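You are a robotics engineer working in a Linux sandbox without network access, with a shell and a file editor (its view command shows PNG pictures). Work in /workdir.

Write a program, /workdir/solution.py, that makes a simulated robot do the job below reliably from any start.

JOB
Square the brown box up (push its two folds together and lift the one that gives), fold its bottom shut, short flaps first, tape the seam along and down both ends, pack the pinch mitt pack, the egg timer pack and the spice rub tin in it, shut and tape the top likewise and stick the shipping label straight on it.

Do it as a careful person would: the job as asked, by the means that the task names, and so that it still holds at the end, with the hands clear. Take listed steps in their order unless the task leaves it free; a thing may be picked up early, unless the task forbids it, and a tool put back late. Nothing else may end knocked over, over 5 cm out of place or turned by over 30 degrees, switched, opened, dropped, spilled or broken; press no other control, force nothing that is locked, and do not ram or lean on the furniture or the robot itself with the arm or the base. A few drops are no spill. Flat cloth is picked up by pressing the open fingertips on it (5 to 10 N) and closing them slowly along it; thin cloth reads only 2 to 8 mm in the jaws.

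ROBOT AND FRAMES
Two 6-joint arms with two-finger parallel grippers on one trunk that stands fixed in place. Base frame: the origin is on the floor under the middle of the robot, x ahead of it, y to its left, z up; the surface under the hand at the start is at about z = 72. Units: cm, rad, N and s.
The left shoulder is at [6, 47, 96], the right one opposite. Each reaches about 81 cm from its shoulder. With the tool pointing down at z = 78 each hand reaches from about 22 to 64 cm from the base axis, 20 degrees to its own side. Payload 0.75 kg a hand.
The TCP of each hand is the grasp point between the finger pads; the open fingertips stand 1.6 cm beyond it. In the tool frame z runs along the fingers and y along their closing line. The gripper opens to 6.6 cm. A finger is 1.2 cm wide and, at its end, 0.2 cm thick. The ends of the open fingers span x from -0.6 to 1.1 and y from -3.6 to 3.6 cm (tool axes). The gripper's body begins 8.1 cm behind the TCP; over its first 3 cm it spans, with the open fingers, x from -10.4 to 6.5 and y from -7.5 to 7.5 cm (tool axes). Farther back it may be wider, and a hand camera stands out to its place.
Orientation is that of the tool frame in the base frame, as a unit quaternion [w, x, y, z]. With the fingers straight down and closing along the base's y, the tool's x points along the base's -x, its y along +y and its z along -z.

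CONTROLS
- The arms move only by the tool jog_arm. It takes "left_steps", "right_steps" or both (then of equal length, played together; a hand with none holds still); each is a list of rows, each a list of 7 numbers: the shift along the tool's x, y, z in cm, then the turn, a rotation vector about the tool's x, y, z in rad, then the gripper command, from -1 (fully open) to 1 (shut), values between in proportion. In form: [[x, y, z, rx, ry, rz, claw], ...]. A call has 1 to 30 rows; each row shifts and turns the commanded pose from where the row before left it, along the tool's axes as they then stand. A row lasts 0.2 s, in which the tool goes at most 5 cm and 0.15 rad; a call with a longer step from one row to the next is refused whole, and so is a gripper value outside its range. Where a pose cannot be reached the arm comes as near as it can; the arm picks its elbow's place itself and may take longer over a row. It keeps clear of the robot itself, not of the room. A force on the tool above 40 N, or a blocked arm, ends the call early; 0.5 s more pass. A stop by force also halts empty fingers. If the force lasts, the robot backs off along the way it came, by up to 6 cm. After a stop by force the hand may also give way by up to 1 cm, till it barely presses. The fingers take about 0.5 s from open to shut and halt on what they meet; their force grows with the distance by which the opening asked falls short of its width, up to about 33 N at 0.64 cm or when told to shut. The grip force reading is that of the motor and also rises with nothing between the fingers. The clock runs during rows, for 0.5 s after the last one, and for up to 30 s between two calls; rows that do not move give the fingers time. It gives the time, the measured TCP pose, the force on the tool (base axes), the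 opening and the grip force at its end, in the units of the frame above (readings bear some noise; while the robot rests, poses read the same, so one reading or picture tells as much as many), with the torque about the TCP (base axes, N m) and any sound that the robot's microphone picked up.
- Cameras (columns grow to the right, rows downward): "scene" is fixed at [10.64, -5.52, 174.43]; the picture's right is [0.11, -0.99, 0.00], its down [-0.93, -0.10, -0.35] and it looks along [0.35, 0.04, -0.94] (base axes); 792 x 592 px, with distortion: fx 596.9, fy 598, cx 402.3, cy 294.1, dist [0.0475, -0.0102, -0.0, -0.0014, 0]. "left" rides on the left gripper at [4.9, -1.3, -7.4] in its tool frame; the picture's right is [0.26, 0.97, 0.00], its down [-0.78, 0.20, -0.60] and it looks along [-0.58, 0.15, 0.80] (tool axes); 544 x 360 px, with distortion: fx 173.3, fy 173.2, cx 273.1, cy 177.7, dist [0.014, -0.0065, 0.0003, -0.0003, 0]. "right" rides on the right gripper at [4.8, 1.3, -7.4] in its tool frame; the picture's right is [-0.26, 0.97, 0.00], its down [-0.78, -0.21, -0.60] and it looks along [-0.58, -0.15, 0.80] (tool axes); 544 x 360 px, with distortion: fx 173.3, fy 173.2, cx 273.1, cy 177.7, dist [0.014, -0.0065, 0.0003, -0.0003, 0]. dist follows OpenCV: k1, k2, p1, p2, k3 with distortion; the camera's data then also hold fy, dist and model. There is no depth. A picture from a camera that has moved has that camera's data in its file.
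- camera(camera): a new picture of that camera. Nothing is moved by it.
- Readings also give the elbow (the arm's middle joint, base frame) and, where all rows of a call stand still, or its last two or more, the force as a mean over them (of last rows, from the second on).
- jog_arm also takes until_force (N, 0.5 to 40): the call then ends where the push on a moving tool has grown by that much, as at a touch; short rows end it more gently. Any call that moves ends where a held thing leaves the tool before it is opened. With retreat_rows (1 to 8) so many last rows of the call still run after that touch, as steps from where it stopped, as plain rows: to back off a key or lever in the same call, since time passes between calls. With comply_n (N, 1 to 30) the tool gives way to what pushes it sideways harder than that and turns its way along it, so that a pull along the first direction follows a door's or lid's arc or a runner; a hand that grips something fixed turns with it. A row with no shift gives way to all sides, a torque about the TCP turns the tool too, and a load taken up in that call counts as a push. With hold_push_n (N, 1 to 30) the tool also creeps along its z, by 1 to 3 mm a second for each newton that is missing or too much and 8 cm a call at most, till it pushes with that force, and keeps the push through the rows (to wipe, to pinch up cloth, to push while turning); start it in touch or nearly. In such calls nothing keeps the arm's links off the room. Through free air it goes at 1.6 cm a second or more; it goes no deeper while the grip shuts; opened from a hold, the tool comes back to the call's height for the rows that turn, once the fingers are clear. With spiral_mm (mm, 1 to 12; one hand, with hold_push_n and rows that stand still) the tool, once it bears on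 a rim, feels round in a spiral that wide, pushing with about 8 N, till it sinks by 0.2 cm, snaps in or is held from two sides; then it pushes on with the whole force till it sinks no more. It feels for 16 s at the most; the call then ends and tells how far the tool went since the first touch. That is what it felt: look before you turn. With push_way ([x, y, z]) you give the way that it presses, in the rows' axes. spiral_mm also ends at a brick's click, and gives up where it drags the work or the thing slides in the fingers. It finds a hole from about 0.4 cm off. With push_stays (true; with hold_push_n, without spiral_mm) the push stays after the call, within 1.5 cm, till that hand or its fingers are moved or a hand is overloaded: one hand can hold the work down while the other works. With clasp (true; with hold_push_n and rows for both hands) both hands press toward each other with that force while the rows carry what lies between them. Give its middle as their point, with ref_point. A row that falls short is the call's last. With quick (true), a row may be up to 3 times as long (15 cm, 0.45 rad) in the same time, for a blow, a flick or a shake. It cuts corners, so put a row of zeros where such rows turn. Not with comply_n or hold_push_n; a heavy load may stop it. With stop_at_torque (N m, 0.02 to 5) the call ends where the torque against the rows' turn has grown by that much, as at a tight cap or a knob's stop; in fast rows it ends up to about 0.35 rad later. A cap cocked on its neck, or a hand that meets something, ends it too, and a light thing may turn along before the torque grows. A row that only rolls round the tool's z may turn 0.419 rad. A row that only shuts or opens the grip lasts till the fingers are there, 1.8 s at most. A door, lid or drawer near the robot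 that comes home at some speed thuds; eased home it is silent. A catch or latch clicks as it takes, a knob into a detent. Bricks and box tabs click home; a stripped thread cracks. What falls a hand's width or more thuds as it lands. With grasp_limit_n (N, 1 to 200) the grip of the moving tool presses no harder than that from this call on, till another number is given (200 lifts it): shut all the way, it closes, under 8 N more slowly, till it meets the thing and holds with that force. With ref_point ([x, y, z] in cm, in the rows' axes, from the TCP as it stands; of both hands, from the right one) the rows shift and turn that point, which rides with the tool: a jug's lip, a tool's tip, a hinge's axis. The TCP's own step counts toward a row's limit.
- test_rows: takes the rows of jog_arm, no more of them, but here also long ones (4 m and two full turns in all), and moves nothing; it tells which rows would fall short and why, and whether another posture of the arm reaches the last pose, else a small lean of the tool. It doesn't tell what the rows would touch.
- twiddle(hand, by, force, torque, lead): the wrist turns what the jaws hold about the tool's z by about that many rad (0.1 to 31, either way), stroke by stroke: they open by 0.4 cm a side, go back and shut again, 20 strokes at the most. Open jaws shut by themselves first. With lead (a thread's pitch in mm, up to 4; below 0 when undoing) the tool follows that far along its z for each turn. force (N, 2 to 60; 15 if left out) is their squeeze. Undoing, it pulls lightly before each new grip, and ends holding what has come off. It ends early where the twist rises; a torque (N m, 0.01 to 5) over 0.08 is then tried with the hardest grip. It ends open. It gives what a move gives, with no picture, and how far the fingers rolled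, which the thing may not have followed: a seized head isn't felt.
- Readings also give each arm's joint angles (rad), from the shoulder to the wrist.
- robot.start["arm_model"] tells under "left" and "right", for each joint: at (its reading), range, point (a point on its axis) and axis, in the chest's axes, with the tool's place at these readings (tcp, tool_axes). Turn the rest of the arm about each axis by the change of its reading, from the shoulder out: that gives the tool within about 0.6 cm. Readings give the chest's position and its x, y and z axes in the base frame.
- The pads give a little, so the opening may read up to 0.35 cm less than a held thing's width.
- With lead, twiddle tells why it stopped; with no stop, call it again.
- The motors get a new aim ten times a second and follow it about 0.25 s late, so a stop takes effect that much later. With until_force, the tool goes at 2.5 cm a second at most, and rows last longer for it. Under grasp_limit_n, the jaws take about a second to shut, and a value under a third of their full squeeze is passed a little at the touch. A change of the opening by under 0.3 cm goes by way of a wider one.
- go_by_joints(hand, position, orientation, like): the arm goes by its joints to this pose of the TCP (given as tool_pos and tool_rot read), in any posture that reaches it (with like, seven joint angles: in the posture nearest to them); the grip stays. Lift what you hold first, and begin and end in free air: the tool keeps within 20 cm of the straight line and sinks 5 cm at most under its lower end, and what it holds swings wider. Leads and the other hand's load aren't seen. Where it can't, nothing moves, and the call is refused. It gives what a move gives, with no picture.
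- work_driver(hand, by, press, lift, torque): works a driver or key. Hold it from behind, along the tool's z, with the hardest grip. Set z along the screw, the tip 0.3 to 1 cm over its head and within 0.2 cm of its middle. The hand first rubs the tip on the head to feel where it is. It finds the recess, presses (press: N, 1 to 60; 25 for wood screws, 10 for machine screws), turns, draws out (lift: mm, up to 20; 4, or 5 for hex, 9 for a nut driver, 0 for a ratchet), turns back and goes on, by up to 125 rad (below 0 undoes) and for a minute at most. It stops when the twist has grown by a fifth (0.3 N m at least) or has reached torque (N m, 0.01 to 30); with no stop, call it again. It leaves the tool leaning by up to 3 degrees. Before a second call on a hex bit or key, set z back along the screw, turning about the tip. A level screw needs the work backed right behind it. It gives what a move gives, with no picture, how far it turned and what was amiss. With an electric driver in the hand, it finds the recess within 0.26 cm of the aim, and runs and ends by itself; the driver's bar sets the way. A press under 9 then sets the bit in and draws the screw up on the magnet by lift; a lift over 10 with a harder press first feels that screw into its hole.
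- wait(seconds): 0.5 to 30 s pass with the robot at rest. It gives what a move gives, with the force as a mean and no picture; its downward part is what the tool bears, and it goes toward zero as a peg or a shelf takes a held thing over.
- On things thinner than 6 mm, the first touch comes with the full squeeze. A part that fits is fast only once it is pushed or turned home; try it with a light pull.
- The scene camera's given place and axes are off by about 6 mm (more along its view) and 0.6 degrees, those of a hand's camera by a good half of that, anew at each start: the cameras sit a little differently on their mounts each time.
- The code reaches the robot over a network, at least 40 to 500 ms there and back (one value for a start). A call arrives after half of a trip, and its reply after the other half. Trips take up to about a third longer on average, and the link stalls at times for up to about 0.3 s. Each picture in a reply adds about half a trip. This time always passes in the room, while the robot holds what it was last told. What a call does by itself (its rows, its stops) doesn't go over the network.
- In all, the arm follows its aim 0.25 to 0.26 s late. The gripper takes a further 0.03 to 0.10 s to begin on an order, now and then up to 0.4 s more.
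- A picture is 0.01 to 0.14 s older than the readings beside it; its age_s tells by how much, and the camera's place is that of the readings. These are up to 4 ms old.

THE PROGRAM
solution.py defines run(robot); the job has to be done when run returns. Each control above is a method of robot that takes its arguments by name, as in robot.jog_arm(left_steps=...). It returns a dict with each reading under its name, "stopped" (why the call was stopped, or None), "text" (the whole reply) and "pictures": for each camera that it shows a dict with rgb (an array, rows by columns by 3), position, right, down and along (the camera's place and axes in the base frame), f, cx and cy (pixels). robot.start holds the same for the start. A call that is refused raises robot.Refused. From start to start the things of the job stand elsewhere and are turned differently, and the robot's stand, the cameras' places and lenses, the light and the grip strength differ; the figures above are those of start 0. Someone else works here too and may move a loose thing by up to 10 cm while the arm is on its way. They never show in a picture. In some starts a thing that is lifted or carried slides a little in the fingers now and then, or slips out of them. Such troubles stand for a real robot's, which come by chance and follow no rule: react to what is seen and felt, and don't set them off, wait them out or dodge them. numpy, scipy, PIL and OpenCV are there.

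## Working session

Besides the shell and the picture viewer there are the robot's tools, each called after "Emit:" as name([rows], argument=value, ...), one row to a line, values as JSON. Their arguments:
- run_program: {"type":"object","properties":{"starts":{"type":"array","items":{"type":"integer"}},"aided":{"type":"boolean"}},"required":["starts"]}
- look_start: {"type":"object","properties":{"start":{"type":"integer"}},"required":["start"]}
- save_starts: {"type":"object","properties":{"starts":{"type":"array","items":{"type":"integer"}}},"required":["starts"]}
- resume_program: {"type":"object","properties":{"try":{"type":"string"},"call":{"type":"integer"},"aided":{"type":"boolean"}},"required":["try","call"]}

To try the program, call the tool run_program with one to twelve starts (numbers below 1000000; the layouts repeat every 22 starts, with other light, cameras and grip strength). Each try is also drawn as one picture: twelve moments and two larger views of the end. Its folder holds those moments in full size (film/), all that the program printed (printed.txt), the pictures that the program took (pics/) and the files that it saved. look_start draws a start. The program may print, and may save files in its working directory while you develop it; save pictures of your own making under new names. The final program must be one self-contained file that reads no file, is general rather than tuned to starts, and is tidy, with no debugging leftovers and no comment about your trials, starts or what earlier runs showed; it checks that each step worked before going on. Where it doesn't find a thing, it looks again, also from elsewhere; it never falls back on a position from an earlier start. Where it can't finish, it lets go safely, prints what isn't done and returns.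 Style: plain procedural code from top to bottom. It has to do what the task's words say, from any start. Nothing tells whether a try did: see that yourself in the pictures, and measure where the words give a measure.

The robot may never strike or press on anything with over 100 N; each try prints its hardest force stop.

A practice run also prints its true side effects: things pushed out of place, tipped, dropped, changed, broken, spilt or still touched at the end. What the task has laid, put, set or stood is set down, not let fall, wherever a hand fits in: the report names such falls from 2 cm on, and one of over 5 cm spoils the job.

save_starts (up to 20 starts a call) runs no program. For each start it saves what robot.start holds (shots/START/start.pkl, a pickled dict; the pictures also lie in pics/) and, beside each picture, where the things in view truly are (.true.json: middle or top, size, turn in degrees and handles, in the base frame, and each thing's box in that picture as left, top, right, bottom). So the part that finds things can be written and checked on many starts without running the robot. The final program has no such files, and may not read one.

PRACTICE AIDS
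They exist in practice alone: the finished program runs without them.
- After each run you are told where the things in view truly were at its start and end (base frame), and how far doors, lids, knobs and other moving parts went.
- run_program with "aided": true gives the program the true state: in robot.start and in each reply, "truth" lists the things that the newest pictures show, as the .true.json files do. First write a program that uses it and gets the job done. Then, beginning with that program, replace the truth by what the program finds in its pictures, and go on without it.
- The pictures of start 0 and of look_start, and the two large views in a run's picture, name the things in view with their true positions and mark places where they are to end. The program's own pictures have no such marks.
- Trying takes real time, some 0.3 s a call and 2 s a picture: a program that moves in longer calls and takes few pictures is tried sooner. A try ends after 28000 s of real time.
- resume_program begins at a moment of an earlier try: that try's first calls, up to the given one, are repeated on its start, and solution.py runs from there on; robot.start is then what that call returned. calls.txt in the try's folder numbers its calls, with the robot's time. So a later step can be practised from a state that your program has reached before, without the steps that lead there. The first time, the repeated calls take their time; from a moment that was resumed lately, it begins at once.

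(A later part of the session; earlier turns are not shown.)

```bash
cd /workdir; cat src/10_geo.py src/20_move.py
```

```text
import cv2
import numpy as np
from scipy.optimize import least_squares
from scipy.spatial.transform import Rotation

HANDS = ('left', 'right')
TABLE = 72.0
UP = np.array([0.0, 0.0, 1.0])
S = {}  # the robot, its last readings, where each hand is aimed, and what has been measured


class Trouble(Exception):
    """A step that could not be done."""


# ---------------------------------------------------------------- geometry

def V(*values):
    return np.array(values, float)


def unit(v):
    v = np.asarray(v, float)
    return v / np.linalg.norm(v)


def cosd(degrees):
    return np.cos(np.radians(degrees))


def sind(degrees):
    return np.sin(np.radians(degrees))


def wrap(angle):
    return (angle + np.pi) % (2 * np.pi) - np.pi


def rot(vector):
    return cv2.Rodrigues(np.asarray(vector, float))[0]


def rotvec(R):
    return Rotation.from_matrix(R).as_rotvec()


def turn(axis, degrees):
    return rot(unit(axis) * np.radians(degrees))


def rz(a):
    c, s = np.cos(a), np.sin(a)
    return np.array([[c, -s, 0], [s, c, 0], [0, 0, 1]])


def ry(a):
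    c, s = np.cos(a), np.sin(a)
    return np.array([[c, 0, s], [0, 1, 0], [-s, 0, c]])


def frame(z, y):
    """Tool axes with the fingers along z, closing as nearly as can be along y."""
    z = unit(z)
    y = unit(y - z * np.dot(y, z))
    return np.column_stack([np.cross(y, z), y, z])


def leaning(toward, degrees):
    """The direction straight down, tilted toward a level direction."""
    return -UP * cosd(degrees) + unit(toward) * sind(degrees)


def at_tip(point, R, y=0.0):
    """The tool pose that puts the fingertips (or the one at this tool y) at a point."""
    return point - R @ V(0.25, y, 1.6), R


def shifted(tool, by):
    return tool[0] + by, tool[1]


# ---------------------------------------------------------------- arm kinematics

SIDE = {'left': -1.0, 'right': 1.0}
UPPER, FORE, HAND, CRANK = 30.59, 30.0, 19.97, 0.1974
Q_LOW = V(-3.0, -1.75, 0.15, -3.0, -1.78, -3.0)
Q_HIGH = V(3.0, 1.18, 3.0, 3.0, 2.14, 3.0)


def shoulder(hand):
    return V(6, -47 * SIDE[hand], 96)


def arm_points(hand, q):
    """Elbow, wrist, TCP and tool axes at these joint angles."""
    s = SIDE[hand]
    waist = rz(s * q[0])
    elbow = shoulder(hand) + waist @ ry(q[1] + CRANK)[:, 2] * UPPER
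    forearm = waist @ ry(q[1] + q[2])
    wrist = elbow + forearm[:, 2] * FORE
    R = forearm @ rz(s * q[3]) @ ry(q[4]) @ rz(s * q[5])
    return elbow, wrist, wrist + R[:, 2] * HAND, R


def forward(hand, q):
    return arm_points(hand, q)[2:]


def postures(hand, p, R):
    """Both elbow-up sets of joint angles for a tool pose; none if it is out of reach."""
    s = SIDE[hand]
    w = p - R[:, 2] * HAND - shoulder(hand)
    d = np.linalg.norm(w)
    if not 5 < d < UPPER + FORE - 0.02:
        return []
    heading, lean = np.arctan2(w[1], w[0]), np.arctan2(np.hypot(w[0], w[1]), w[2])
    a = np.arccos((UPPER ** 2 + d * d - FORE ** 2) / (2 * UPPER * d))
    b = np.arccos((FORE ** 2 + d * d - UPPER ** 2) / (2 * FORE * d))
    M = (rz(heading) @ ry(lean + b)).T @ R
    bend = np.arccos(np.clip(M[2, 2], -1, 1))
    u, v = np.arctan2(M[1, 2], M[0, 2]), np.arctan2(M[2, 1], -M[2, 0])
    return [V(s * heading, lean - a - CRANK, a + b + CRANK, s * wrap(u + flip), sign * bend, s * wrap(v + flip))
            for flip, sign in ((0, 1), (np.pi, -1))]


def nearest_posture(hand, p, R, near):
    found = [near + wrap(q - near) for q in postures(hand, p, R)]
    return min(found, key=lambda q: np.abs(q - near).sum()) if found else None


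def allowed(q, margin=0.0):
    return q is not None and bool((q > Q_LOW + margin).all() and (q < Q_HIGH - margin).all())


def true_pose(hand, q, error=None):
    """Where the tool really is at these joint readings. The error: joint offsets, shift, turn, camera mount."""
    error = S['error'][hand] if error is None else error
    p, R = forward(hand, q + error[:6])
    return p + error[6:9], rot(error[9:12]) @ R


def joints_for(hand, tool, near=None):
    """The joint readings that really put the tool at a pose: those next to near, or else all allowed ones."""
    error = S['error'][hand]
    p, R = tool[0] - error[6:9], rot(-error[9:12]) @ tool[1]
    if near is None:
        return [q - error[:6] for q in postures(hand, p, R) if allowed(q - error[:6])]
    q = nearest_posture(hand, p, R, near + error[:6])
    return None if q is None else q - error[:6]


# ---------------------------------------------------------------- motion

def begin(robot):
    S.update(robot=robot, reading=robot.start, grip={}, aim={}, sent={}, held={},
             drift={hand: np.zeros(6) for hand in HANDS}, bias={hand: np.zeros(6) for hand in HANDS},
             error={hand: np.zeros(18) for hand in HANDS},
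             room={'table': [block((60, 0, TABLE - 10), (200, 300, 20))], 'bench': [block((0, 0, 73), (39, 130, 21))],
                   'leaflet': [block((76, -20, 85), (30, 70, 28))]})
    for hand in HANDS:
        take_stock(hand)
        S['grip'][hand] = 6.6


def read_pose(hand):
    w, x, y, z = S['reading'][hand + '_tool_rot']
    return V(*S['reading'][hand + '_tool_pos']), Rotation.from_quat([x, y, z, w]).as_matrix()


def joints(hand):
    """The measured joint angles, refined by the finer reading of the tool's pose."""
    q = np.delete(S['reading'][hand + '_joint angles'], 2)
    fine = nearest_posture(hand, *read_pose(hand), q)
    return fine if fine is not None and np.abs(fine - q).max() < 0.03 else q


def pose(hand):
    return true_pose(hand, joints(hand))


def aim(hand):
    return true_pose(hand, S['aim'][hand])


def tip(hand, y=0.0):
    p, R = pose(hand)
    return p + R @ V(0.25, y, 1.6)


def gap(hand):
    return S['reading'][hand + '_finger_gap']


def force(hand):
    return V(*S['reading'].get(hand + '_mean force', S['reading'][hand + '_ft_force']))


def between(a, b, share):
    return a[0] + (b[0] - a[0]) * share, a[1] @ rot(rotvec(a[1].T @ b[1]) * share)


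def follow(hand, tools, q):
    """Joint angles along a run of tool poses, or None where the arm cannot keep to it."""
    path = []
    for tool in tools:
        new = joints_for(hand, tool, q)
        if not allowed(new) or np.abs(new - q).max() > 0.9:
            return None
        path.append(new)
        q = new
    return path


def straight(start, ways, step, twist):
    """Rows along straight lines through each hand's waypoints; the hands pass their waypoints together."""
    rows, last = {hand: [] for hand in ways}, dict(start)
    for i in range(max(len(way) for way in ways.values())):
        goal = {hand: way[min(i, len(way) - 1)] for hand, way in ways.items()}
        n = max(max(np.linalg.norm(goal[h][0] - last[h][0]) / step,
                    np.linalg.norm(rotvec(last[h][1].T @ goal[h][1])) / twist) for h in ways)
        n = max(1, int(np.ceil(n - 1e-6)))
        for hand in ways:
            rows[hand] += [between(last[hand], goal[hand], k / n) for k in range(1, n + 1)]
        last = goal
    return rows


def order_for(hand, q, drift):
    """The pose to command so that the soft joints come to rest at q, against their weight and friction."""
    def energy(q):
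        elbow, wrist, p = arm_points(hand, q)[:3]
        return (0.43 * elbow[2] + 0.24 * wrist[2] + 0.26 * p[2]) / 30

    sag = V(0, 1, 0.88, 1, 1, 0) * V(*[energy(q) - energy(q + 1e-3 * e) for e in np.eye(6)]) / 1e-3
    friction = V(0.1, 0.14 + 0.62 * abs(sag[1]), 0.38, 0.15, 0.16, 0.12)
    return forward(hand, q + S['bias'][hand] + np.radians(friction * drift - sag))


def take_stock(hand):
    """Takes the hand, which must touch nothing, to be aimed where it is."""
    S['aim'][hand], S['bias'][hand] = joints(hand), np.zeros(6)
    S['sent'][hand] = order_for(hand, S['aim'][hand], S['drift'][hand])


def orders_along(hand, path):
    """The poses to command along a joint path, and the way that each joint last moved."""
    orders, last, drift = [], S['aim'][hand], S['drift'][hand]
    for q in path:
        drift = np.clip(drift + (q - last) / 0.002, -1, 1)
        orders.append((order_for(hand, q, drift), drift))
        last = q
    return orders


def play(paths, rest=1, **options):
    """Runs joint paths as rows of jog_arm. Returns why it stopped early, or None."""
    count = max(len(path) for path in paths.values()) + rest
    paths = {hand: list(path) + [path[-1]] * (count - len(path)) for hand, path in paths.items()}
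    orders = {hand: orders_along(hand, path) for hand, path in paths.items()}
    plan, last = [], S['sent']
    for i in range(count):
        goal = {hand: orders[hand][i][0] for hand in paths}
        parts = straight(last, {hand: [goal[hand]] for hand in paths}, 4.95, 0.149)
        plan += [(i, dict(zip(parts, part))) for part in zip(*parts.values())]
        last = goal
    size = int(np.ceil(len(plan) / np.ceil(len(plan) / 30)))
    for first in range(0, len(plan), size):
        part, rows = plan[first:first + size], {}
        lines = {hand: [S['sent'][hand]] + [goal[hand] for _, goal in part] for hand in paths}
        for hand, line in lines.items():
            claw = float(np.clip(1 - S['grip'][hand] / 3.3, -1, 1))
            rows[hand + '_steps'] = [[*map(float, R0.T @ (p - p0)), *map(float, rotvec(R0.T @ R)), claw]
                                     for (p0, R0), (p, R) in zip(line, line[1:])]
        S['reading'] = S['robot'].jog_arm(**rows, **options)
        stopped = S['reading']['stopped']
        if 'out of reach' in S['reading']['text']:
            stopped = stopped or 'fell short'
        for hand, line in lines.items():
            if stopped:
                S['drift'][hand] = np.zeros(6)
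                take_stock(hand)
            else:
                S['sent'][hand], S['drift'][hand] = line[-1], orders[hand][part[-1][0]][1]
                S['aim'][hand] = nearest_posture(hand, *forward(hand, paths[hand][part[-1][0]]), joints(hand))
        if stopped:
            return stopped
    return None


def move(left=None, right=None, step=3.0, twist=0.12, grips=None, rest=1, **options):
    """Moves one hand or both along straight lines to a tool pose, or through a list of them."""
    S['grip'].update(grips or {})
    ways = {hand: way if isinstance(way, list) else [way]
            for hand, way in (('left', left), ('right', right)) if way is not None}
    for hand in grips or {}:
        ways.setdefault(hand, [aim(hand)])
    rows = straight({hand: aim(hand) for hand in ways}, ways, step, twist)
    paths = {hand: follow(hand, rows[hand], S['aim'][hand]) for hand in ways}
    for hand in ways:
        if paths[hand] is None:
            raise Trouble('the %s hand cannot follow its way' % hand)
    return play(paths, rest, **options)


def set_grip(hand, opening, rest=3, **options):
    S['grip'][hand] = opening
    return play({hand: [S['aim'][hand]]}, rest, **options)


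def joint_line(hand, start, goal):
    """Evenly spaced joint angles from start to goal, no row longer than jog_arm takes."""
    fine = [forward(hand, start + (goal - start) * k / 12) for k in range(13)]
    need = max(max(np.linalg.norm(b[0] - a[0]) / 4.2, np.linalg.norm(rotvec(a[1].T @ b[1])) / 0.135)
               for a, b in zip(fine, fine[1:]))
    n = int(max(12 * need, np.abs(goal - start).max() / 0.2)) + 1
    return [start + (goal - start) * k / n for k in range(1, n + 1)]


def run_joints(hand, path):
    """Runs one hand's joint path; a stretch where the wrist is nearly straight is left to go_by_joints."""
    bends = np.abs([q[4] for q in path])
    straight_wrist = np.flatnonzero(bends < 0.3)
    if not len(straight_wrist):
        return play({hand: path})
    first = straight_wrist[0]
    last = min([i for i in range(first, len(path)) if bends[i] >= 0.3] + [len(path) - 1])
    stopped = play({hand: path[:first] or [S['aim'][hand]]}, rest=0)
    if stopped:
        return stopped
    (p, R), drift = orders_along(hand, path[first:last + 1])[-1]
    S['reading'] = S['robot'].go_by_joints(hand=hand, position=p.tolist(), like=np.insert(path[last], 2, 0).tolist(),
                                           orientation=np.roll(Rotation.from_matrix(R).as_quat(), 1).tolist())
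    S['aim'][hand], S['sent'][hand], S['drift'][hand] = path[last], (p, R), drift
    if S['reading']['stopped']:
        take_stock(hand)
        return S['reading']['stopped']
    return run_joints(hand, path[last + 1:]) if path[last + 1:] else None


def settle(*hands, within=0.2, tries=2):
    """Takes up what is left of the lag of hands that touch nothing."""
    goals = {hand: aim(hand) for hand in hands}
    for _ in range(tries):
        off = [hand for hand, (p, R) in goals.items()
               if np.linalg.norm(p - pose(hand)[0]) > within or np.linalg.norm(rotvec(R @ pose(hand)[1].T)) > 0.015]
        for hand in off:
            take_stock(hand)
        if not off or move(**{hand: goals[hand] for hand in off}, step=1.5):
            return


def bear_up(*hands, gain=0.8, reach=3.3):
    """Commands each hand farther on by what its load has held it back, up to a reach that limits the force."""
    for hand in hands:
        q = S['aim'][hand]
        bias = S['bias'][hand] + gain * (q - joints(hand))
        arm = np.linalg.norm((aim(hand)[0] - shoulder(hand))[:2])
        most = V(reach / arm, 0.0, 0.0, 0.02, 0.0, 0.02)
        S['bias'][hand] = np.clip(bias, -most, most)


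def relax(*hands):
    for hand in hands:
        S['bias'][hand] = np.zeros(6)


def touch(hand, by, newtons=6.0, step=0.4):
    """Shifts a hand slowly until it meets something. Tells whether it did."""
    return move(**{hand: shifted(aim(hand), by)}, step=step, until_force=newtons) is not None
```

```bash
cd /workdir; cat src/25_plan.py src/55_box.py src/60_gun.py
```

```text
# ---------------------------------------------------------------- keeping clear of things

def hand_points(hand, opening):
    """Points on the outside of the gripper, in tool axes."""
    half = opening / 2
    one_side = [(-0.4, half, 1.6), (0.9, half, 1.6), (-1.3, half + 1.1, -2), (2.0, half + 1.1, -2),
                (-2.3, half + 2.2, -5.5), (3.3, half + 2.2, -5.5), (-2.3, half, -5.5), (3.3, half, -5.5),
                (-2, 7.5, -8.1), (2, 7.5, -8.1), (-2, 7.5, -11), (2, 7.5, -11), (-2, 3.7, -8.1), (2, 3.7, -8.1),
                (4.5, 3, -10.5), (-10.4, 2.2, -11.8), (-8.5, 2.2, -10), (-6, 2.2, -12), (-7.5, 2.2, -15.5),
                (3, 3, -15), (-3, 3, -15), (3, 3.5, -21), (-3, 3.5, -21)]
    lens = [(x, SIDE[hand] * y, z) for x, y, z in ((6.5, 1.3, -8), (5, 1.3, -6.9), (5.5, 2.6, -8), (5.5, 0, -8))]
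    return np.vstack([one_side, V(*one_side) * V(1, -1, 1), lens])


def arm_cloud(hand, q, opening=None):
    """Points on the gripper, on what it holds and under the forearm."""
    elbow, wrist = arm_points(hand, q)[:2]
    p, R = true_pose(hand, q)
    points = hand_points(hand, S['grip'][hand] if opening is None else opening)
    points = np.vstack([points, S['held'].get(hand, np.zeros((0, 3)))])
    return np.vstack([points @ R.T + p, [elbow + (wrist - elbow) * t - 3.5 * UP for t in (0.3, 0.55, 0.8)]])


def block(middle, size, R=np.eye(3)):
    return V(*middle), R, V(*size) / 2


def clearance(points, blocks):
    """The least distance of any point from any block; below zero where one is inside."""
    least = np.inf
    for middle, R, half in blocks:
        d = np.abs((points - middle) @ R) - half
        least = min(least, (np.linalg.norm(np.maximum(d, 0), axis=1) + np.minimum(d.max(1), 0)).min())
    return least


def room(without=()):
    return [one for name, blocks in S['room'].items() if name not in without for one in blocks]


def other_arm(hand):
    """Blocks around the other hand and its forearm."""
    other = HANDS[hand == 'left']
    elbow, wrist, p, R = arm_points(other, S['aim'][other])
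    blocks = [block(p + R @ V(0.3, 0, -3), (5, S['grip'][other] + 4, 9), R), block(p + R @ V(1.5, 0, -9.5), (9, 15, 4), R),
              block(p + R @ V(-3.5, 0, -13), (14, 6, 6), R), block(p + R @ V(0, 0, -19), (7, 7, 8), R),
              block((elbow + wrist) / 2, (7, 7, 30), frame(wrist - elbow, np.cross(UP, wrist - elbow)))]
    if other in S['held']:
        low, high = S['held'][other].min(0), S['held'][other].max(0)
        blocks.append(block(p + R @ (low + high) / 2, high - low, R))
    return blocks


def path_clearance(hand, path, blocks):
    return clearance(np.vstack([arm_cloud(hand, q) for q in path]), blocks)


def pointing(hand, p, target, roll=0.0):
    """Joint angles that put the tool at p, pointing at a target, with this angle of the last joint."""
    z = unit(target - p)
    for q in sorted(postures(hand, p, frame(z, V(0.3, 1, 0.1))), key=lambda q: abs(q[3])):
        q[5] = roll
        if allowed(q, 0.1):
            return q
    return None


def raised(hand, q, by):
    p, R = true_pose(hand, q)
    back = unit((shoulder(hand) - p) * V(1, 1, 0))
    for draw in (0, 0.5, 1):
        up = joints_for(hand, (p + (UP + draw * back) * by, R), q)
        if allowed(up):
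            return up
    return q


def ease(hand, way, blocks=(), opening=None):
    """How easily an arm follows a list of tool poses (below 0: not at all), and from which joint angles."""
    rows = [way[0]] + straight({hand: way[0]}, {hand: way}, 3.0, 0.12)[hand]
    best = (-np.inf, None)
    for q in joints_for(hand, way[0]):
        path = follow(hand, rows, q)
        if path is not None:
            path = np.array(path)
            spare = np.minimum(path - Q_LOW, Q_HIGH - path).min(0)
            score = min(1, np.abs(path[:, 4]).min() / 0.45, spare.min() / 0.2, (path[:, 2].min() - CRANK) / 0.4)
            if blocks:
                score = min(score, clearance(np.vstack([arm_cloud(hand, q, opening) for q in path]), blocks) / 2)
            best = max(best, (score - 0.02 * np.abs(path[:, 3]).mean(), q), key=lambda entry: entry[0])
    return best


def choose(hand, way_for, options, without=(), opening=None):
    """The option whose way the arm follows best, earlier ones preferred, and the joint angles to begin from."""
    best, blocks = (0, None, None), room(without)
    for option in options:
        score, q = ease(hand, way_for(option), blocks, opening)
        if score > best[0] + (0.05 if best[2] is not None else 0):
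            best = score, option, q
        if score > 0.9:
            break
    note('   choose', hand, best[:2])
    if best[2] is None:
        raise Trouble('the %s hand has no way to do the next step' % hand)
    return best[1:]


def travel(hand, goal, opening=None, without=(), margin=2.5):
    """Takes a hand through free air to a tool pose or to joint angles, by the joints and clear of things."""
    if opening is not None:
        S['grip'][hand] = opening
    start, blocks = S['aim'][hand], room(without) + other_arm(hand)
    goals = joints_for(hand, goal) if isinstance(goal, tuple) else [goal]
    if not goals:
        raise Trouble('a place is out of the %s hand\'s reach' % hand)
    end = min(goals, key=lambda q: np.abs(q - start).sum() + abs(q[3]))
    need = min(margin, path_clearance(hand, [start], blocks) - 0.3, path_clearance(hand, [end], blocks) - 0.3)
    routes = [[]] + [[raised(hand, start, by), raised(hand, end, by)] for by in (5, 10, 18)]
    for x, y, z in ((32, 22, 106), (30, 36, 108)):
        p = V(x, -y * SIDE[hand], z)
        via = pointing(hand, p, p - UP, (start[5] + end[5]) / 2)
        routes += [[via], [raised(hand, start, 10), via, raised(hand, end, 10)]]
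    best = (-np.inf, None)
    for route in routes:
        stops = [start] + route + [end]
        path = [q for a, b in zip(stops, stops[1:]) for q in joint_line(hand, a, b)]
        best = max(best, (path_clearance(hand, path, blocks), path), key=lambda entry: entry[0])
        if best[0] >= need:
            break
    if best[0] < min(need, 0.5) - 0.7:
        raise Trouble('the %s hand finds no free way' % hand)
    if run_joints(hand, best[1]) and run_joints(hand, joint_line(hand, S['aim'][hand], end)):
        raise Trouble('the %s hand was stopped on its way' % hand)


def park(hand):
    p = V(30, -34 * SIDE[hand], 104)
    travel(hand, pointing(hand, p, p - UP))




# ---------------------------------------------------------------- turning the box and creasing its flaps

LONG, WIDE, HIGH, FLAP = 12.4, 8.4, 5.05, 8.2  # half the outer length, width and wall height; a flap's length


def box_axes(place):
    """The box's middle on the table, its long axis (to the right) and its cross axis (away from the robot)."""
    along = rz(place[2])[:, 0]
    return V(place[0], place[1], TABLE), along, np.cross(UP, along)


def both(way):
    """The arguments of move for a function that gives each hand's way."""
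    return {hand: way(hand) for hand in HANDS}


def end_grasp(hand, style, middle, heading, swing, out):
    """An open hand with one fingertip so far out from an end wall and the other, which keeps it square, a little more."""
    lean, offset, side = style
    along = rz(heading)[:, 0]
    outward = along * SIDE[hand]
    radial = UP * cosd(swing + offset) + np.cross(UP, along) * sind(swing + offset)
    spread = np.cross(radial, along)
    R = turn(np.cross(spread, outward), 3) @ frame(-outward * cosd(lean) - radial * sind(lean), side * SIDE[hand] * spread)
    return at_tip(middle + outward * (LONG + 0.4 + out), R, -3.4 * side * SIDE[hand])


def quarter_turn(place, goal, start, end, near, low=0.0):
    """Clasps the box by its end walls, lets it swing near side up as it rises, and sets it down at goal.

    start and end tell how far the box reaches below the middle of its walls before and after; the fingertips
    are that much nearer and lower than this middle, so that the box hangs straight under them.
    """
    def stop(angle, lift, out):
        at = place + (goal - place) * angle / 90
        middle, _, across = box_axes(at)
        height = (start - low) * cosd(angle) + (end + near) * sind(angle)
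        return middle - across * np.interp(angle, (0, 90), (near, low)) + UP * (height + lift), at[2], angle - 45, out

    top = np.hypot(start - low, end + near) - end - near + 1.5
    stops = [stop(0, 0, 2), stop(0, 0, -1.3)] + [stop(angle, 1.5, -1.3) for angle in range(10, 61, 10)]
    stops += [stop(75, top + 0.3, -1.3), stop(90, top, -1.3), stop(90, -0.2, -1.3), stop(90, -0.2, 2.5)]
    ways = {}
    for hand in HANDS:
        def way(style):
            return [end_grasp(hand, style, *stop) for stop in stops]
        style, q = choose(hand, way, [(lean, offset, side) for lean in (40, 32, 24) for offset in (0, -12, 12) for side in (1, -1)], ['box'], 6.6)
        travel(hand, q, 6.6)
        ways[hand] = way(style)
    settle(*HANDS)
    for i, j, step in ((1, 2, 0.6), (2, 5, 1), (5, 8, 1), (8, 10, 1), (10, 11, 0.6), (11, 12, 0.6)):
        move(**both(lambda hand: ways[hand][i:j]), step=step, twist=0.1)
        show('turn'); state('turn%d' % j); true_box()


def slide_box(stops, rim):
    """Pinches a long flap with the right hand and slides the box from the first of these places through the others."""
    def pinch(at, side, height=0.0):
        middle, _, across = box_axes(at)
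        return middle - across * 8.2 + UP * (rim + FLAP - 1.6 + height), frame(-UP, side * across)

    places = [a + (b - a) * k / 8 for a, b in zip(stops, stops[1:]) for k in range(1, 9)]

    def way(side):
        return [pinch(stops[0], side, 5), pinch(stops[0], side)] + [pinch(at, side) for at in places] + [pinch(stops[-1], side, 5)]

    side, q = choose('right', way, (1, -1), ['box'], 5.0)
    travel('right', q, 5.0)
    settle('right')
    move(right=way(side)[1], step=1.2)
    set_grip('right', 0)
    move(right=way(side)[2:-1], step=1.0, twist=0.08)
    set_grip('right', 4.0)
    move(right=way(side)[-1], step=1.5)


def box_blocks(place, rim):
    """Blocks for the box's walls and its two upright long flaps."""
    middle, _, across = box_axes(place)
    return [block(middle + across * side * 8.2 + UP * (rim + FLAP) / 2, (24, 0.4, rim + FLAP), rz(place[2])) for side in (1, -1)]


def fold(place, rim, short):
    """Folds the short or the long pair of flaps, one with each hand, and holds them till the creases have set.

    The fingertips slide toward the hinges as they push, which presses the box on the table. The short
    flaps are bent well past shut, so that they stay down; the long ones come back to half shut.
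    """
    middle, along, across = box_axes(place)
    last, opening = (148, 0.0) if short else (91, 3.0)
    angles = [0, 6, 12, 18, 24, 30, 37, 45, 55, 65, 77] + ([90, 110, 130, last] if short else [last])

    def pushing(hand, style, angle, off=0.0):
        outward = (along if short else -across) * SIDE[hand]
        sideways = np.cross(UP, outward)
        flap, face = UP * cosd(angle) - outward * sind(angle), outward * cosd(angle) + UP * sind(angle)
        radius = np.interp(angle, (0, 12, 45, 90), (7.2, 6.5, 5.2, 4.2) if short else (7.2, 6.5, 5.5, 5.8))
        z = turn(outward, style[0]) @ leaning(-outward, np.interp(angle, (0, last), (28, 15)) if short else 45)
        R = frame(z, np.cross(outward * cosd(style[1]) + sideways * sind(style[1]), z))
        hinge = middle + (outward * 12 + UP * (rim - 0.6) if short else outward * 8 + UP * (rim - 0.2))
        return at_tip(hinge + flap * radius + face * (0.75 + off), R)

    def way(hand, style):
        return [shifted(pushing(hand, style, 0, 3), UP * 4), pushing(hand, style, 0, 2)] + [pushing(hand, style, a) for a in angles]

    options = [(tilt, roll) for tilt in (0, 6, -6, 11, -11) for roll in (45, -45)] if short else [(0, 180), (0, 0)]
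    whole, styles = S['room']['box'], {}
    for hand in HANDS:
        S['room']['box'] = box_blocks(place, rim) if short else []
        styles[hand], q = choose(hand, lambda style: way(hand, style), options, (), opening)
        S['room']['box'] = whole
        travel(hand, q, opening)
    move(**both(lambda hand: way(hand, styles[hand])[1]), step=1.5)
    settle(*HANDS)
    for angle in angles:
        move(**both(lambda hand: pushing(hand, styles[hand], angle)), step=0.6)
        if angle in (24, 45, 65, 90, last): show('fold%d' % angle); state('')
        bear_up(*HANDS, reach=np.interp(angle, (37, 55, 75), (3.3, 1.0, 0)))
    relax(*HANDS)
    S['robot'].wait(seconds=30)
    back = (120, 90, 70) if short else (75, 55, 40)
    move(**both(lambda hand: [pushing(hand, styles[hand], angle) for angle in back] + [pushing(hand, styles[hand], back[-1], 9 if short else 5)]), step=1.5)




# ---------------------------------------------------------------- the tape gun
# Its axes: u from the handle to the head, v to the left and w up, as it lies on the table.

ROLLER, ROLL, GRIP = V(14.15, -5.05, 0), V(3.6, 0.8, 0), V(-4.5, -1.7, 0)
GUN_TO_TOOL = np.diag([-1.0, 1, -1])


def gun_points():
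    angles = np.linspace(0, 2 * np.pi, 16, endpoint=False)
    ring = np.stack([np.cos(angles), np.sin(angles), 0 * angles], 1)
    return np.vstack([ROLLER + 1.2 * ring + V(0, 0, w) for w in (-2.9, 2.6)] + [ROLL + 5.5 * ring + V(0, 0, w) for w in (-2.5, 2.5)]
                     + [[(u, v, w) for v in (-2.8, -0.6) for u, w in ((-3.5, -2.9), (-15.3, -1.5), (-15.3, 1.5))]])


GUN = gun_points()


def gun_tool(roller, G):
    """The tool pose that puts the held gun's roller at a point, with the gun's axes G."""
    return roller + G @ (GRIP - ROLLER), G @ GUN_TO_TOOL


def upright(heading, lean):
    """The gun's axes when it stands on its roller and leans toward a level heading (rad), the way it is drawn."""
    way = rz(heading)[:, 0]
    u, w = -UP * cosd(lean) - way * sind(lean), np.cross(UP, way)
    return np.column_stack([u, np.cross(w, u), w])


def roll_over(p, G0):
    """Tool poses that roll the gun up from its side, its head resting on the table."""
    way = []
    for angle in range(0, 91, 10):
        G = G0 @ turn((1, 0, 0), angle) @ turn((0, 0, 1), -np.interp(angle, (45, 90), (0, 20)))
        height = max(-((GUN - GRIP) @ G.T)[:, 2].min(), 0) if angle else p[2] - TABLE
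        way.append((V(p[0], p[1], TABLE + height) - G0[:, 1] * 3 * angle / 90, G @ GUN_TO_TOOL))
    return way


def take_gun(middle, heading):
    G0 = rz(heading)
    p = middle + G0 @ V(-4.5, -1.5, -0.3)
    way = roll_over(p, G0)
    way.append((way[-1][0] + UP * 17 + G0[:, 0] * 6, upright(heading + np.pi, 20) @ GUN_TO_TOOL))
    above = shifted(way[0], UP * 7)
    travel('right', ease('right', [above] + way)[1], 5.0)
    move(right=shifted(way[0], UP * 3), step=1.5)
    settle('right')
    move(right=way[0], step=1)
    settle('right')
    set_grip('right', 0)
    move(right=way[1:-1], step=1, twist=0.08)
    move(right=way[-1], step=1.5, twist=0.1)
    S['held']['right'] = (GUN - GRIP) @ GUN_TO_TOOL


def swing_gun(goal):
    """Carries the hanging gun high over the table, through the straight wrist, to these joint angles."""
    start = S['aim']['right']
    stops = [start] + [V(q[0] + (other[0] - q[0]) * 0.25, -0.3, 1.87, 1.57, np.sign(q[4]) * 0.8, 1.5)
                       for q, other in ((start, goal), (goal, start))] + [goal]
    if run_joints('right', [q for a, b in zip(stops, stops[1:]) for q in joint_line('right', a, b)]):
        raise Trouble('the hand with the tape gun was stopped on its way')


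def hold_flaps(place, top, a=8.0):
    """Presses both long flaps shut with the open left hand astride their seam."""
    middle, along, across = box_axes(place)

    def astride(lean, height):
        return at_tip(middle - along * a + UP * (top + height), frame(leaning(along, lean), across))

    lean, q = choose('left', lambda lean: [astride(lean, 8), astride(lean, 0)], (50, 42, 35), ['box'], 6.6)
    travel('left', q, 6.6)
    settle('left')
    move(left=astride(lean, 2.5), step=0.7)
    move(left=astride(lean, -1.2), step=0.5, grips={'left': 5.0})
```

```bash
cd /workdir; cat src/30_see.py src/40_flat.py src/45_survey.py
```

```text
# ---------------------------------------------------------------- cameras

FINGER_PARTS = (((0.1, 0, 1.7), (1.5, 0.3, 1.7), (3.0, 0, -4.3), (2.9, 1.6, -4.3), (-1.4, 0, -5.5), (-0.5, 0, -6.6)),
                ((3.6, 0, -5.0), (3.3, 2.2, -4.5), (3.4, 2.4, -6.0), (3.0, 0, -6.7), (-0.5, 0, -6.7), (2.8, 2.0, -6.9)))


def project(cam, points):
    d = np.asarray(points, float) - cam['position']
    z = np.maximum(d @ cam['along'], 0.05)
    x, y = np.clip(d @ cam['right'] / z, -6, 6), np.clip(d @ cam['down'] / z, -6, 6)
    k1, k2, p1, p2 = cam['dist'][:4]
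    r2 = np.minimum(x * x + y * y, 3.8)
    radial = 1 + k1 * r2 + k2 * r2 * r2
    return np.stack([cam['cx'] + cam['f'] * (x * radial + 2 * p1 * x * y + p2 * (r2 + 2 * x * x)),
                     cam['cy'] + cam['fy'] * (y * radial + p1 * (r2 + 2 * y * y) + 2 * p2 * x * y)], -1)


def rays(cam, pixels):
    K = np.array([[cam['f'], 0, cam['cx']], [0, cam['fy'], cam['cy']], [0, 0, 1.0]])
    flat = cv2.undistortPoints(np.asarray(pixels, float).reshape(-1, 1, 2), K, V(*cam['dist'])).reshape(-1, 2)
    return flat[:, :1] * cam['right'] + flat[:, 1:] * cam['down'] + cam['along']


def on_plane(cam, pixels, point, normal=UP):
    d = rays(cam, pixels)
    return cam['position'] + d * ((point - cam['position']) @ normal / (d @ normal))[:, None]


def sample(image, pixels):
    pixels = np.asarray(pixels, np.float32)
    if pixels.ndim == 2:
        return sample(image, pixels[None])[0]
    return cv2.remap(image, pixels[..., 0], pixels[..., 1], cv2.INTER_LINEAR)


def nudged(cam, by):
    """The camera shifted by by[:3] and turned by by[3:] about its pivot (for a hand, the TCP)."""
    R = rot(by[3:6])
    return dict(cam, position=cam['pivot'] + by[:3] + R @ (cam['position'] - cam['pivot']),
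                right=R @ cam['right'], down=R @ cam['down'], along=R @ cam['along'])


def hand_error(hand, q, error):
    """The shift and turn from a hand camera's given pose to its real one."""
    (p0, R0), (p, R) = forward(hand, q), true_pose(hand, q, error)
    return np.r_[p + R @ error[12:15] - p0, rotvec(R @ rot(error[15:18]) @ R0.T)]


def prepared(name, picture):
    """A picture with its colour planes, what the fingers leave free of it, and its corrected camera."""
    cam = {key: picture[key] for key in ('rgb', 'position', 'right', 'down', 'along', 'f', 'fy', 'cx', 'cy', 'dist')}
    cam['soft'] = cv2.GaussianBlur(picture['rgb'].astype(np.float32), (0, 0), 0.7)
    cam['hsv'] = cv2.cvtColor(cam['soft'] / 255, cv2.COLOR_RGB2HSV)
    free = np.ones(cam['rgb'].shape[:2], np.uint8)
    if name == 'scene':
        cam['pivot'], correction = cam['position'], S.get('scene error', np.zeros(6))
    else:
        p, R = read_pose(name)
        for side in (-1, 1):
            for part in FINGER_PARTS:
                corners = (V(*part) + V(0, gap(name) / 2, 0)) * V(1, side, 1) @ R.T + p
                cv2.fillConvexPoly(free, cv2.convexHull(project(cam, corners).astype(np.int32)), 0)
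        cam.update(pivot=p, joints=joints(name))
        correction = hand_error(name, cam['joints'], S['error'][name])
    cam['free'] = cv2.erode(free, np.ones((7, 7), np.uint8), borderValue=0).astype(np.float32)
    return dict(nudged(cam, correction), name=name, given=cam, pivot=cam['pivot'] + correction[:3])


def look(name):
    return prepared(name, S['robot'].camera(camera=name)['pictures'][name])


def coloured(cam, hue, saturation, value):
    """The mask of pixels within these ranges; the hue's may pass through 0 degrees."""
    h, s, v = np.moveaxis(cam['hsv'], -1, 0)
    return (((h - hue[0]) % 360 <= (hue[1] - hue[0]) % 360) & (s >= saturation[0]) & (s <= saturation[1])
            & (v >= value[0]) & (v <= value[1])).astype(np.float32)


def card_mask(cam, darkest=0.35):
    return coloured(cam, (22, 50), (0.22, 0.62), (darkest, 1))


def uncovered(cam):
    """The mask of pixels that show no dark part of the robot."""
    dark = ((cam['hsv'][..., 1] < 0.25) & (cam['hsv'][..., 2] < 0.42)).astype(np.uint8)
    dark = cv2.dilate(cv2.morphologyEx(dark, cv2.MORPH_OPEN, np.ones((7, 7), np.uint8)), np.ones((5, 5), np.uint8))
    return cam['free'] * (1 - dark)


def edge_points(edges, spacing=0.6):
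    """Points along edges (start, end, outward direction), with each one's tangent and outward direction."""
    rows = []
    for a, b, outward in edges:
        a, b = V(*a), V(*b)
        n = max(2, int(np.linalg.norm(b - a) / spacing))
        rows += [(a + (b - a) * t, unit(b - a), V(*outward)) for t in (np.arange(n) + 0.5) / n]
    return np.array(rows).transpose(1, 0, 2)


def find_edges(cam, points, tangents, outward, reach, inside, free):
    """Beside each projected point, the nearest strong edge that has the right colour on its inner side."""
    centre = project(cam, points)
    along = project(cam, points + 0.1 * tangents) - centre
    normal = np.stack([along[:, 1], -along[:, 0]], 1) / (np.linalg.norm(along, axis=1)[:, None] + 1e-9)
    normal *= np.sign(((project(cam, points + 0.1 * outward) - centre) * normal).sum(1) + 1e-9)[:, None]
    offsets = np.linspace(-reach, reach, int(min(8 * reach, 80)) + 1)
    line = centre[:, None] + offsets[None, :, None] * normal[:, None]
    step = 0.7 * normal[:, None]
    strength = np.linalg.norm(sample(cam['soft'], line + step) - sample(cam['soft'], line - step), axis=2)
    score = np.minimum(strength, 54 + 0.1 * strength) * np.exp(-0.5 * (offsets / reach) ** 2)
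    score *= sample(inside, line - 2.5 * normal[:, None]) * sample(free, line)
    best = score.argmax(1)
    return line[np.arange(len(best)), best], normal, score.max(1) > 12, sample(free, centre) > 0.5


def fit_edges(cams, shape, start, spread, inside, reaches, slack=(0.25, 0.006)):
    """Fits a shape's numbers, and a small error of each camera, to the edges in the pictures.

    shape(numbers) gives edge points, tangents and outward directions, and a function that tells which of
    them a camera can see. Returns the numbers, the cameras' errors, the count and the share of the
    visible points that lie on an edge, and the information matrix.
    """
    n = len(start)
    x0 = np.r_[start, np.zeros(6 * len(cams))]
    weight = 1 / np.r_[spread, np.tile(np.repeat(slack, 3), len(cams))]
    masks, x = [(inside(cam), uncovered(cam)) for cam in cams], x0.copy()

    def posed(x):
        return [nudged(cam, x[n + 6 * i:n + 6 * i + 6]) for i, cam in enumerate(cams)]

    for reach in reaches:
        points, tangents, outward, seen_by = shape(x[:n])
        found, visible = [], 0
        for cam, mask in zip(posed(x), masks):
            target, normal, good, free = find_edges(cam, points, tangents, outward, reach, *mask)
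            seen = seen_by(cam) & ((points - cam['position']) @ cam['along'] > 2)
            found.append((good & seen, target[good & seen], normal[good & seen]))
            visible += (seen & free).sum()

        def misses(x):
            points = shape(x[:n])[0]
            return np.concatenate([((project(cam, points[use]) - target) * normal).sum(1)
                                   for cam, (use, target, normal) in zip(posed(x), found)])

        scale = max(0.5, reach / 4)
        miss = misses(x)
        J = np.column_stack([(misses(x + 1e-4 * e) - miss) / 1e-4 for e in np.eye(len(x))])
        dx = np.zeros(len(x))
        for _ in range(8):
            w = 1 / (1 + ((miss + J @ dx) / scale) ** 2) / (2 * scale) ** 2
            information = J.T @ (J * w[:, None]) + np.diag(weight ** 2)
            dx = -np.linalg.solve(information, J.T @ (w * miss) + weight ** 2 * (x - x0))
        x = x + dx
    hits = int((np.abs(misses(x)) < 1.0).sum())
    return x[:n], x[n:].reshape(-1, 6), hits, hits / max(visible, 1), information


# ---------------------------------------------------------------- the flat box, and measuring the arms against it

def flat_edges():
    """The edges of the flat box's upper layer: x from the lower long wall's middle toward the right fold."""
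    edges = []
    for s in (1, -1):
        for a, b, outward in (((-11.6, 12.8), (3.6, 12.8), (0, 1)), ((4.4, 13.15), (27.6, 13.15), (0, 1)),
                              ((-11.7, 5.5), (-11.7, 12.6), (-1, 0)), ((27.7, 5.5), (27.7, 13), (1, 0)),
                              ((3.72, 5.5), (3.72, 12.6), (1, 0)), ((4.28, 5.5), (4.28, 12.6), (-1, 0))):
            ends = [(x, y * s, np.interp(x, (-12, 4), (0.78, 1.3))) for x, y in (a, b)]
            edges.append((*ends, (outward[0], outward[1] * s, 0)))
    return edge_points(edges)


FLAT = flat_edges()


def flat_shape(place):
    points, tangents, outward = FLAT @ rz(place[2]).T
    return points + V(place[0], place[1], TABLE), tangents, outward, lambda cam: np.ones(len(points), bool)


def search_flat(cam):
    """The place (x, y, heading) where a card-coloured rectangle of the flat box's size shows best."""
    colour, free = card_mask(cam, 0.45), uncovered(cam)
    vote = np.where(free > 0, 2 * colour - 1, 0).astype(np.float32)
    kernel = np.full((32, 46), -1.0, np.float32)
    kernel[3:-3, 3:-3] = 0.5
    u, v = np.meshgrid(np.arange(-55, 56.0), np.arange(-45, 46.0))
    best = (-np.inf, None)
    for heading in np.radians(np.arange(-135, -44, 3)):
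        grid = np.stack([u, v, 0 * u], -1) @ rz(heading).T + V(40, -20, TABLE + 1)
        score = cv2.matchTemplate(sample(vote, project(cam, grid)), kernel, cv2.TM_CCORR)
        i, j = np.unravel_index(score.argmax(), score.shape)
        middle = (grid[i + 15, j + 22] + grid[i + 16, j + 23]) / 2 - 8 * rz(heading)[:, 0]
        best = max(best, (score[i, j], (middle[0], middle[1], heading)), key=lambda entry: entry[0])
    return V(*best[1])


def camera_against_flat(cam, place):
    """How a camera's given pose has to be shifted and turned to see the flat box at this place."""
    hand, best = cam['name'] != 'scene', None
    for reaches in ((8, 5, 3, 2, 2), (18, 12, 8, 5, 3, 2, 2), (32, 24, 16, 10, 6, 3, 2, 2)):
        _, errors, hits, share, information = fit_edges([cam], lambda _: flat_shape(place), [], [], card_mask,
                                                        reaches, (1.5, 0.06) if hand else (1.5, 0.015))
        if best is None or hits > best[0]:
            best = hits, share, nudged(cam, errors[0]), information
        if share > 0.85:
            break
    hits, share, real, information = best
    if hits < 70 or share < 0.6:
        return None
    given = cam['given']
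    R = sum(np.outer(real[k], given[k]) for k in ('right', 'down', 'along'))
    shift = real['position'] - given['pivot'] - R @ (given['position'] - given['pivot'])
    floor = np.diag(np.repeat((0.15, 0.004) if hand else (0.03, 0.0005), 3) ** 2)
    weight = np.linalg.cholesky(np.linalg.inv(np.linalg.inv(information) + floor)).T
    return dict(name=cam['name'], joints=given.get('joints'), pivot=given['pivot'], place=place,
                shift=shift, turn=R, weight=weight)


ERROR_SPREAD = np.r_[np.radians([0.8, 0.8, 1.2, 2.5, 0.8, 1.8]), [0.6] * 3, [0.018] * 3, [0.2] * 3, [0.005] * 3]


def calibrate(views, place):
    """Finds the box's place and the errors of both arms and the scene camera that agree with all views."""
    spread = np.r_[[20, 20, 1], ERROR_SPREAD, ERROR_SPREAD, [0.5] * 3, [0.008] * 3]
    start = np.r_[place, np.zeros(42)]

    def misses(x):
        out = [(x - start) / spread]
        for view in views:
            R = rz(x[2] - view['place'][2])
            pivot = R @ (view['pivot'] + view['shift'] - V(*view['place'][:2], 0)) + V(x[0], x[1], 0)
            if view['name'] == 'scene':
                model = x[39:]
            else:
                model = hand_error(view['name'], view['joints'], x[3:21] if view['name'] == 'left' else x[21:39])
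            miss = view['weight'] @ np.r_[pivot - view['pivot'] - model[:3], rotvec(R @ view['turn']) - model[3:]]
            out.append(miss / (1 + miss @ miss / 40) ** 0.25)
        return np.concatenate(out)

    guess = np.r_[place, S['error']['left'], S['error']['right'], S.get('scene error', np.zeros(6))]
    x = least_squares(misses, guess, x_scale=spread, max_nfev=12).x
    S['error'], S['scene error'] = {'left': x[3:21], 'right': x[21:39]}, x[39:]
    return x[:3]


VIEWS = {'right': (((-4, -6, 24), 0.3), ((0, -22, 18), 0.0), ((-2, -18, 18), 1.6), ((-13, -6, 20), 1.7),
                   ((-2, 6, 22), 0.2), ((-4, -2, 22), -1.4)),
         'left': (((-6, 18, 24), 0.3), ((2, 26, 17), 0.0), ((0, 24, 18), 1.6), ((-12, 20, 20), 1.5),
                  ((-10, 14, 18), -1.4), ((2, 28, 26), -1.2))}


def survey():
    """Finds the flat box and looks at it from several postures of each arm, which tells the arms' errors."""
    scene = prepared('scene', S['robot'].start['pictures']['scene'])
    place = fit_edges([scene], flat_shape, search_flat(scene), (3, 3, 0.1), card_mask, (12, 8, 5, 3, 2))[0]
    views = [view for view in [camera_against_flat(scene, place)] if view]
    S['pictures'] = [scene]
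    for hand in HANDS:
        park(HANDS[hand == 'left'])
        for offset, roll in VIEWS[hand]:
            middle = V(place[0], place[1], TABLE) + 8 * rz(place[2])[:, 0]
            p = middle + offset
            p[0] = np.clip(p[0], 28, 44)
            for _ in range(8):
                q = pointing(hand, p, middle, roll)
                if q is not None and q[2] > 0.6:
                    break
                p = p + 3 * unit((shoulder(hand) - p) * V(0.3, 1, 0))
            travel(hand, q)
            S['pictures'].append(look(hand))
            view = camera_against_flat(S['pictures'][-1], place)
            if view:
                views.append(view)
                place = calibrate(views, place)
    S['flat'] = place
    return views
```

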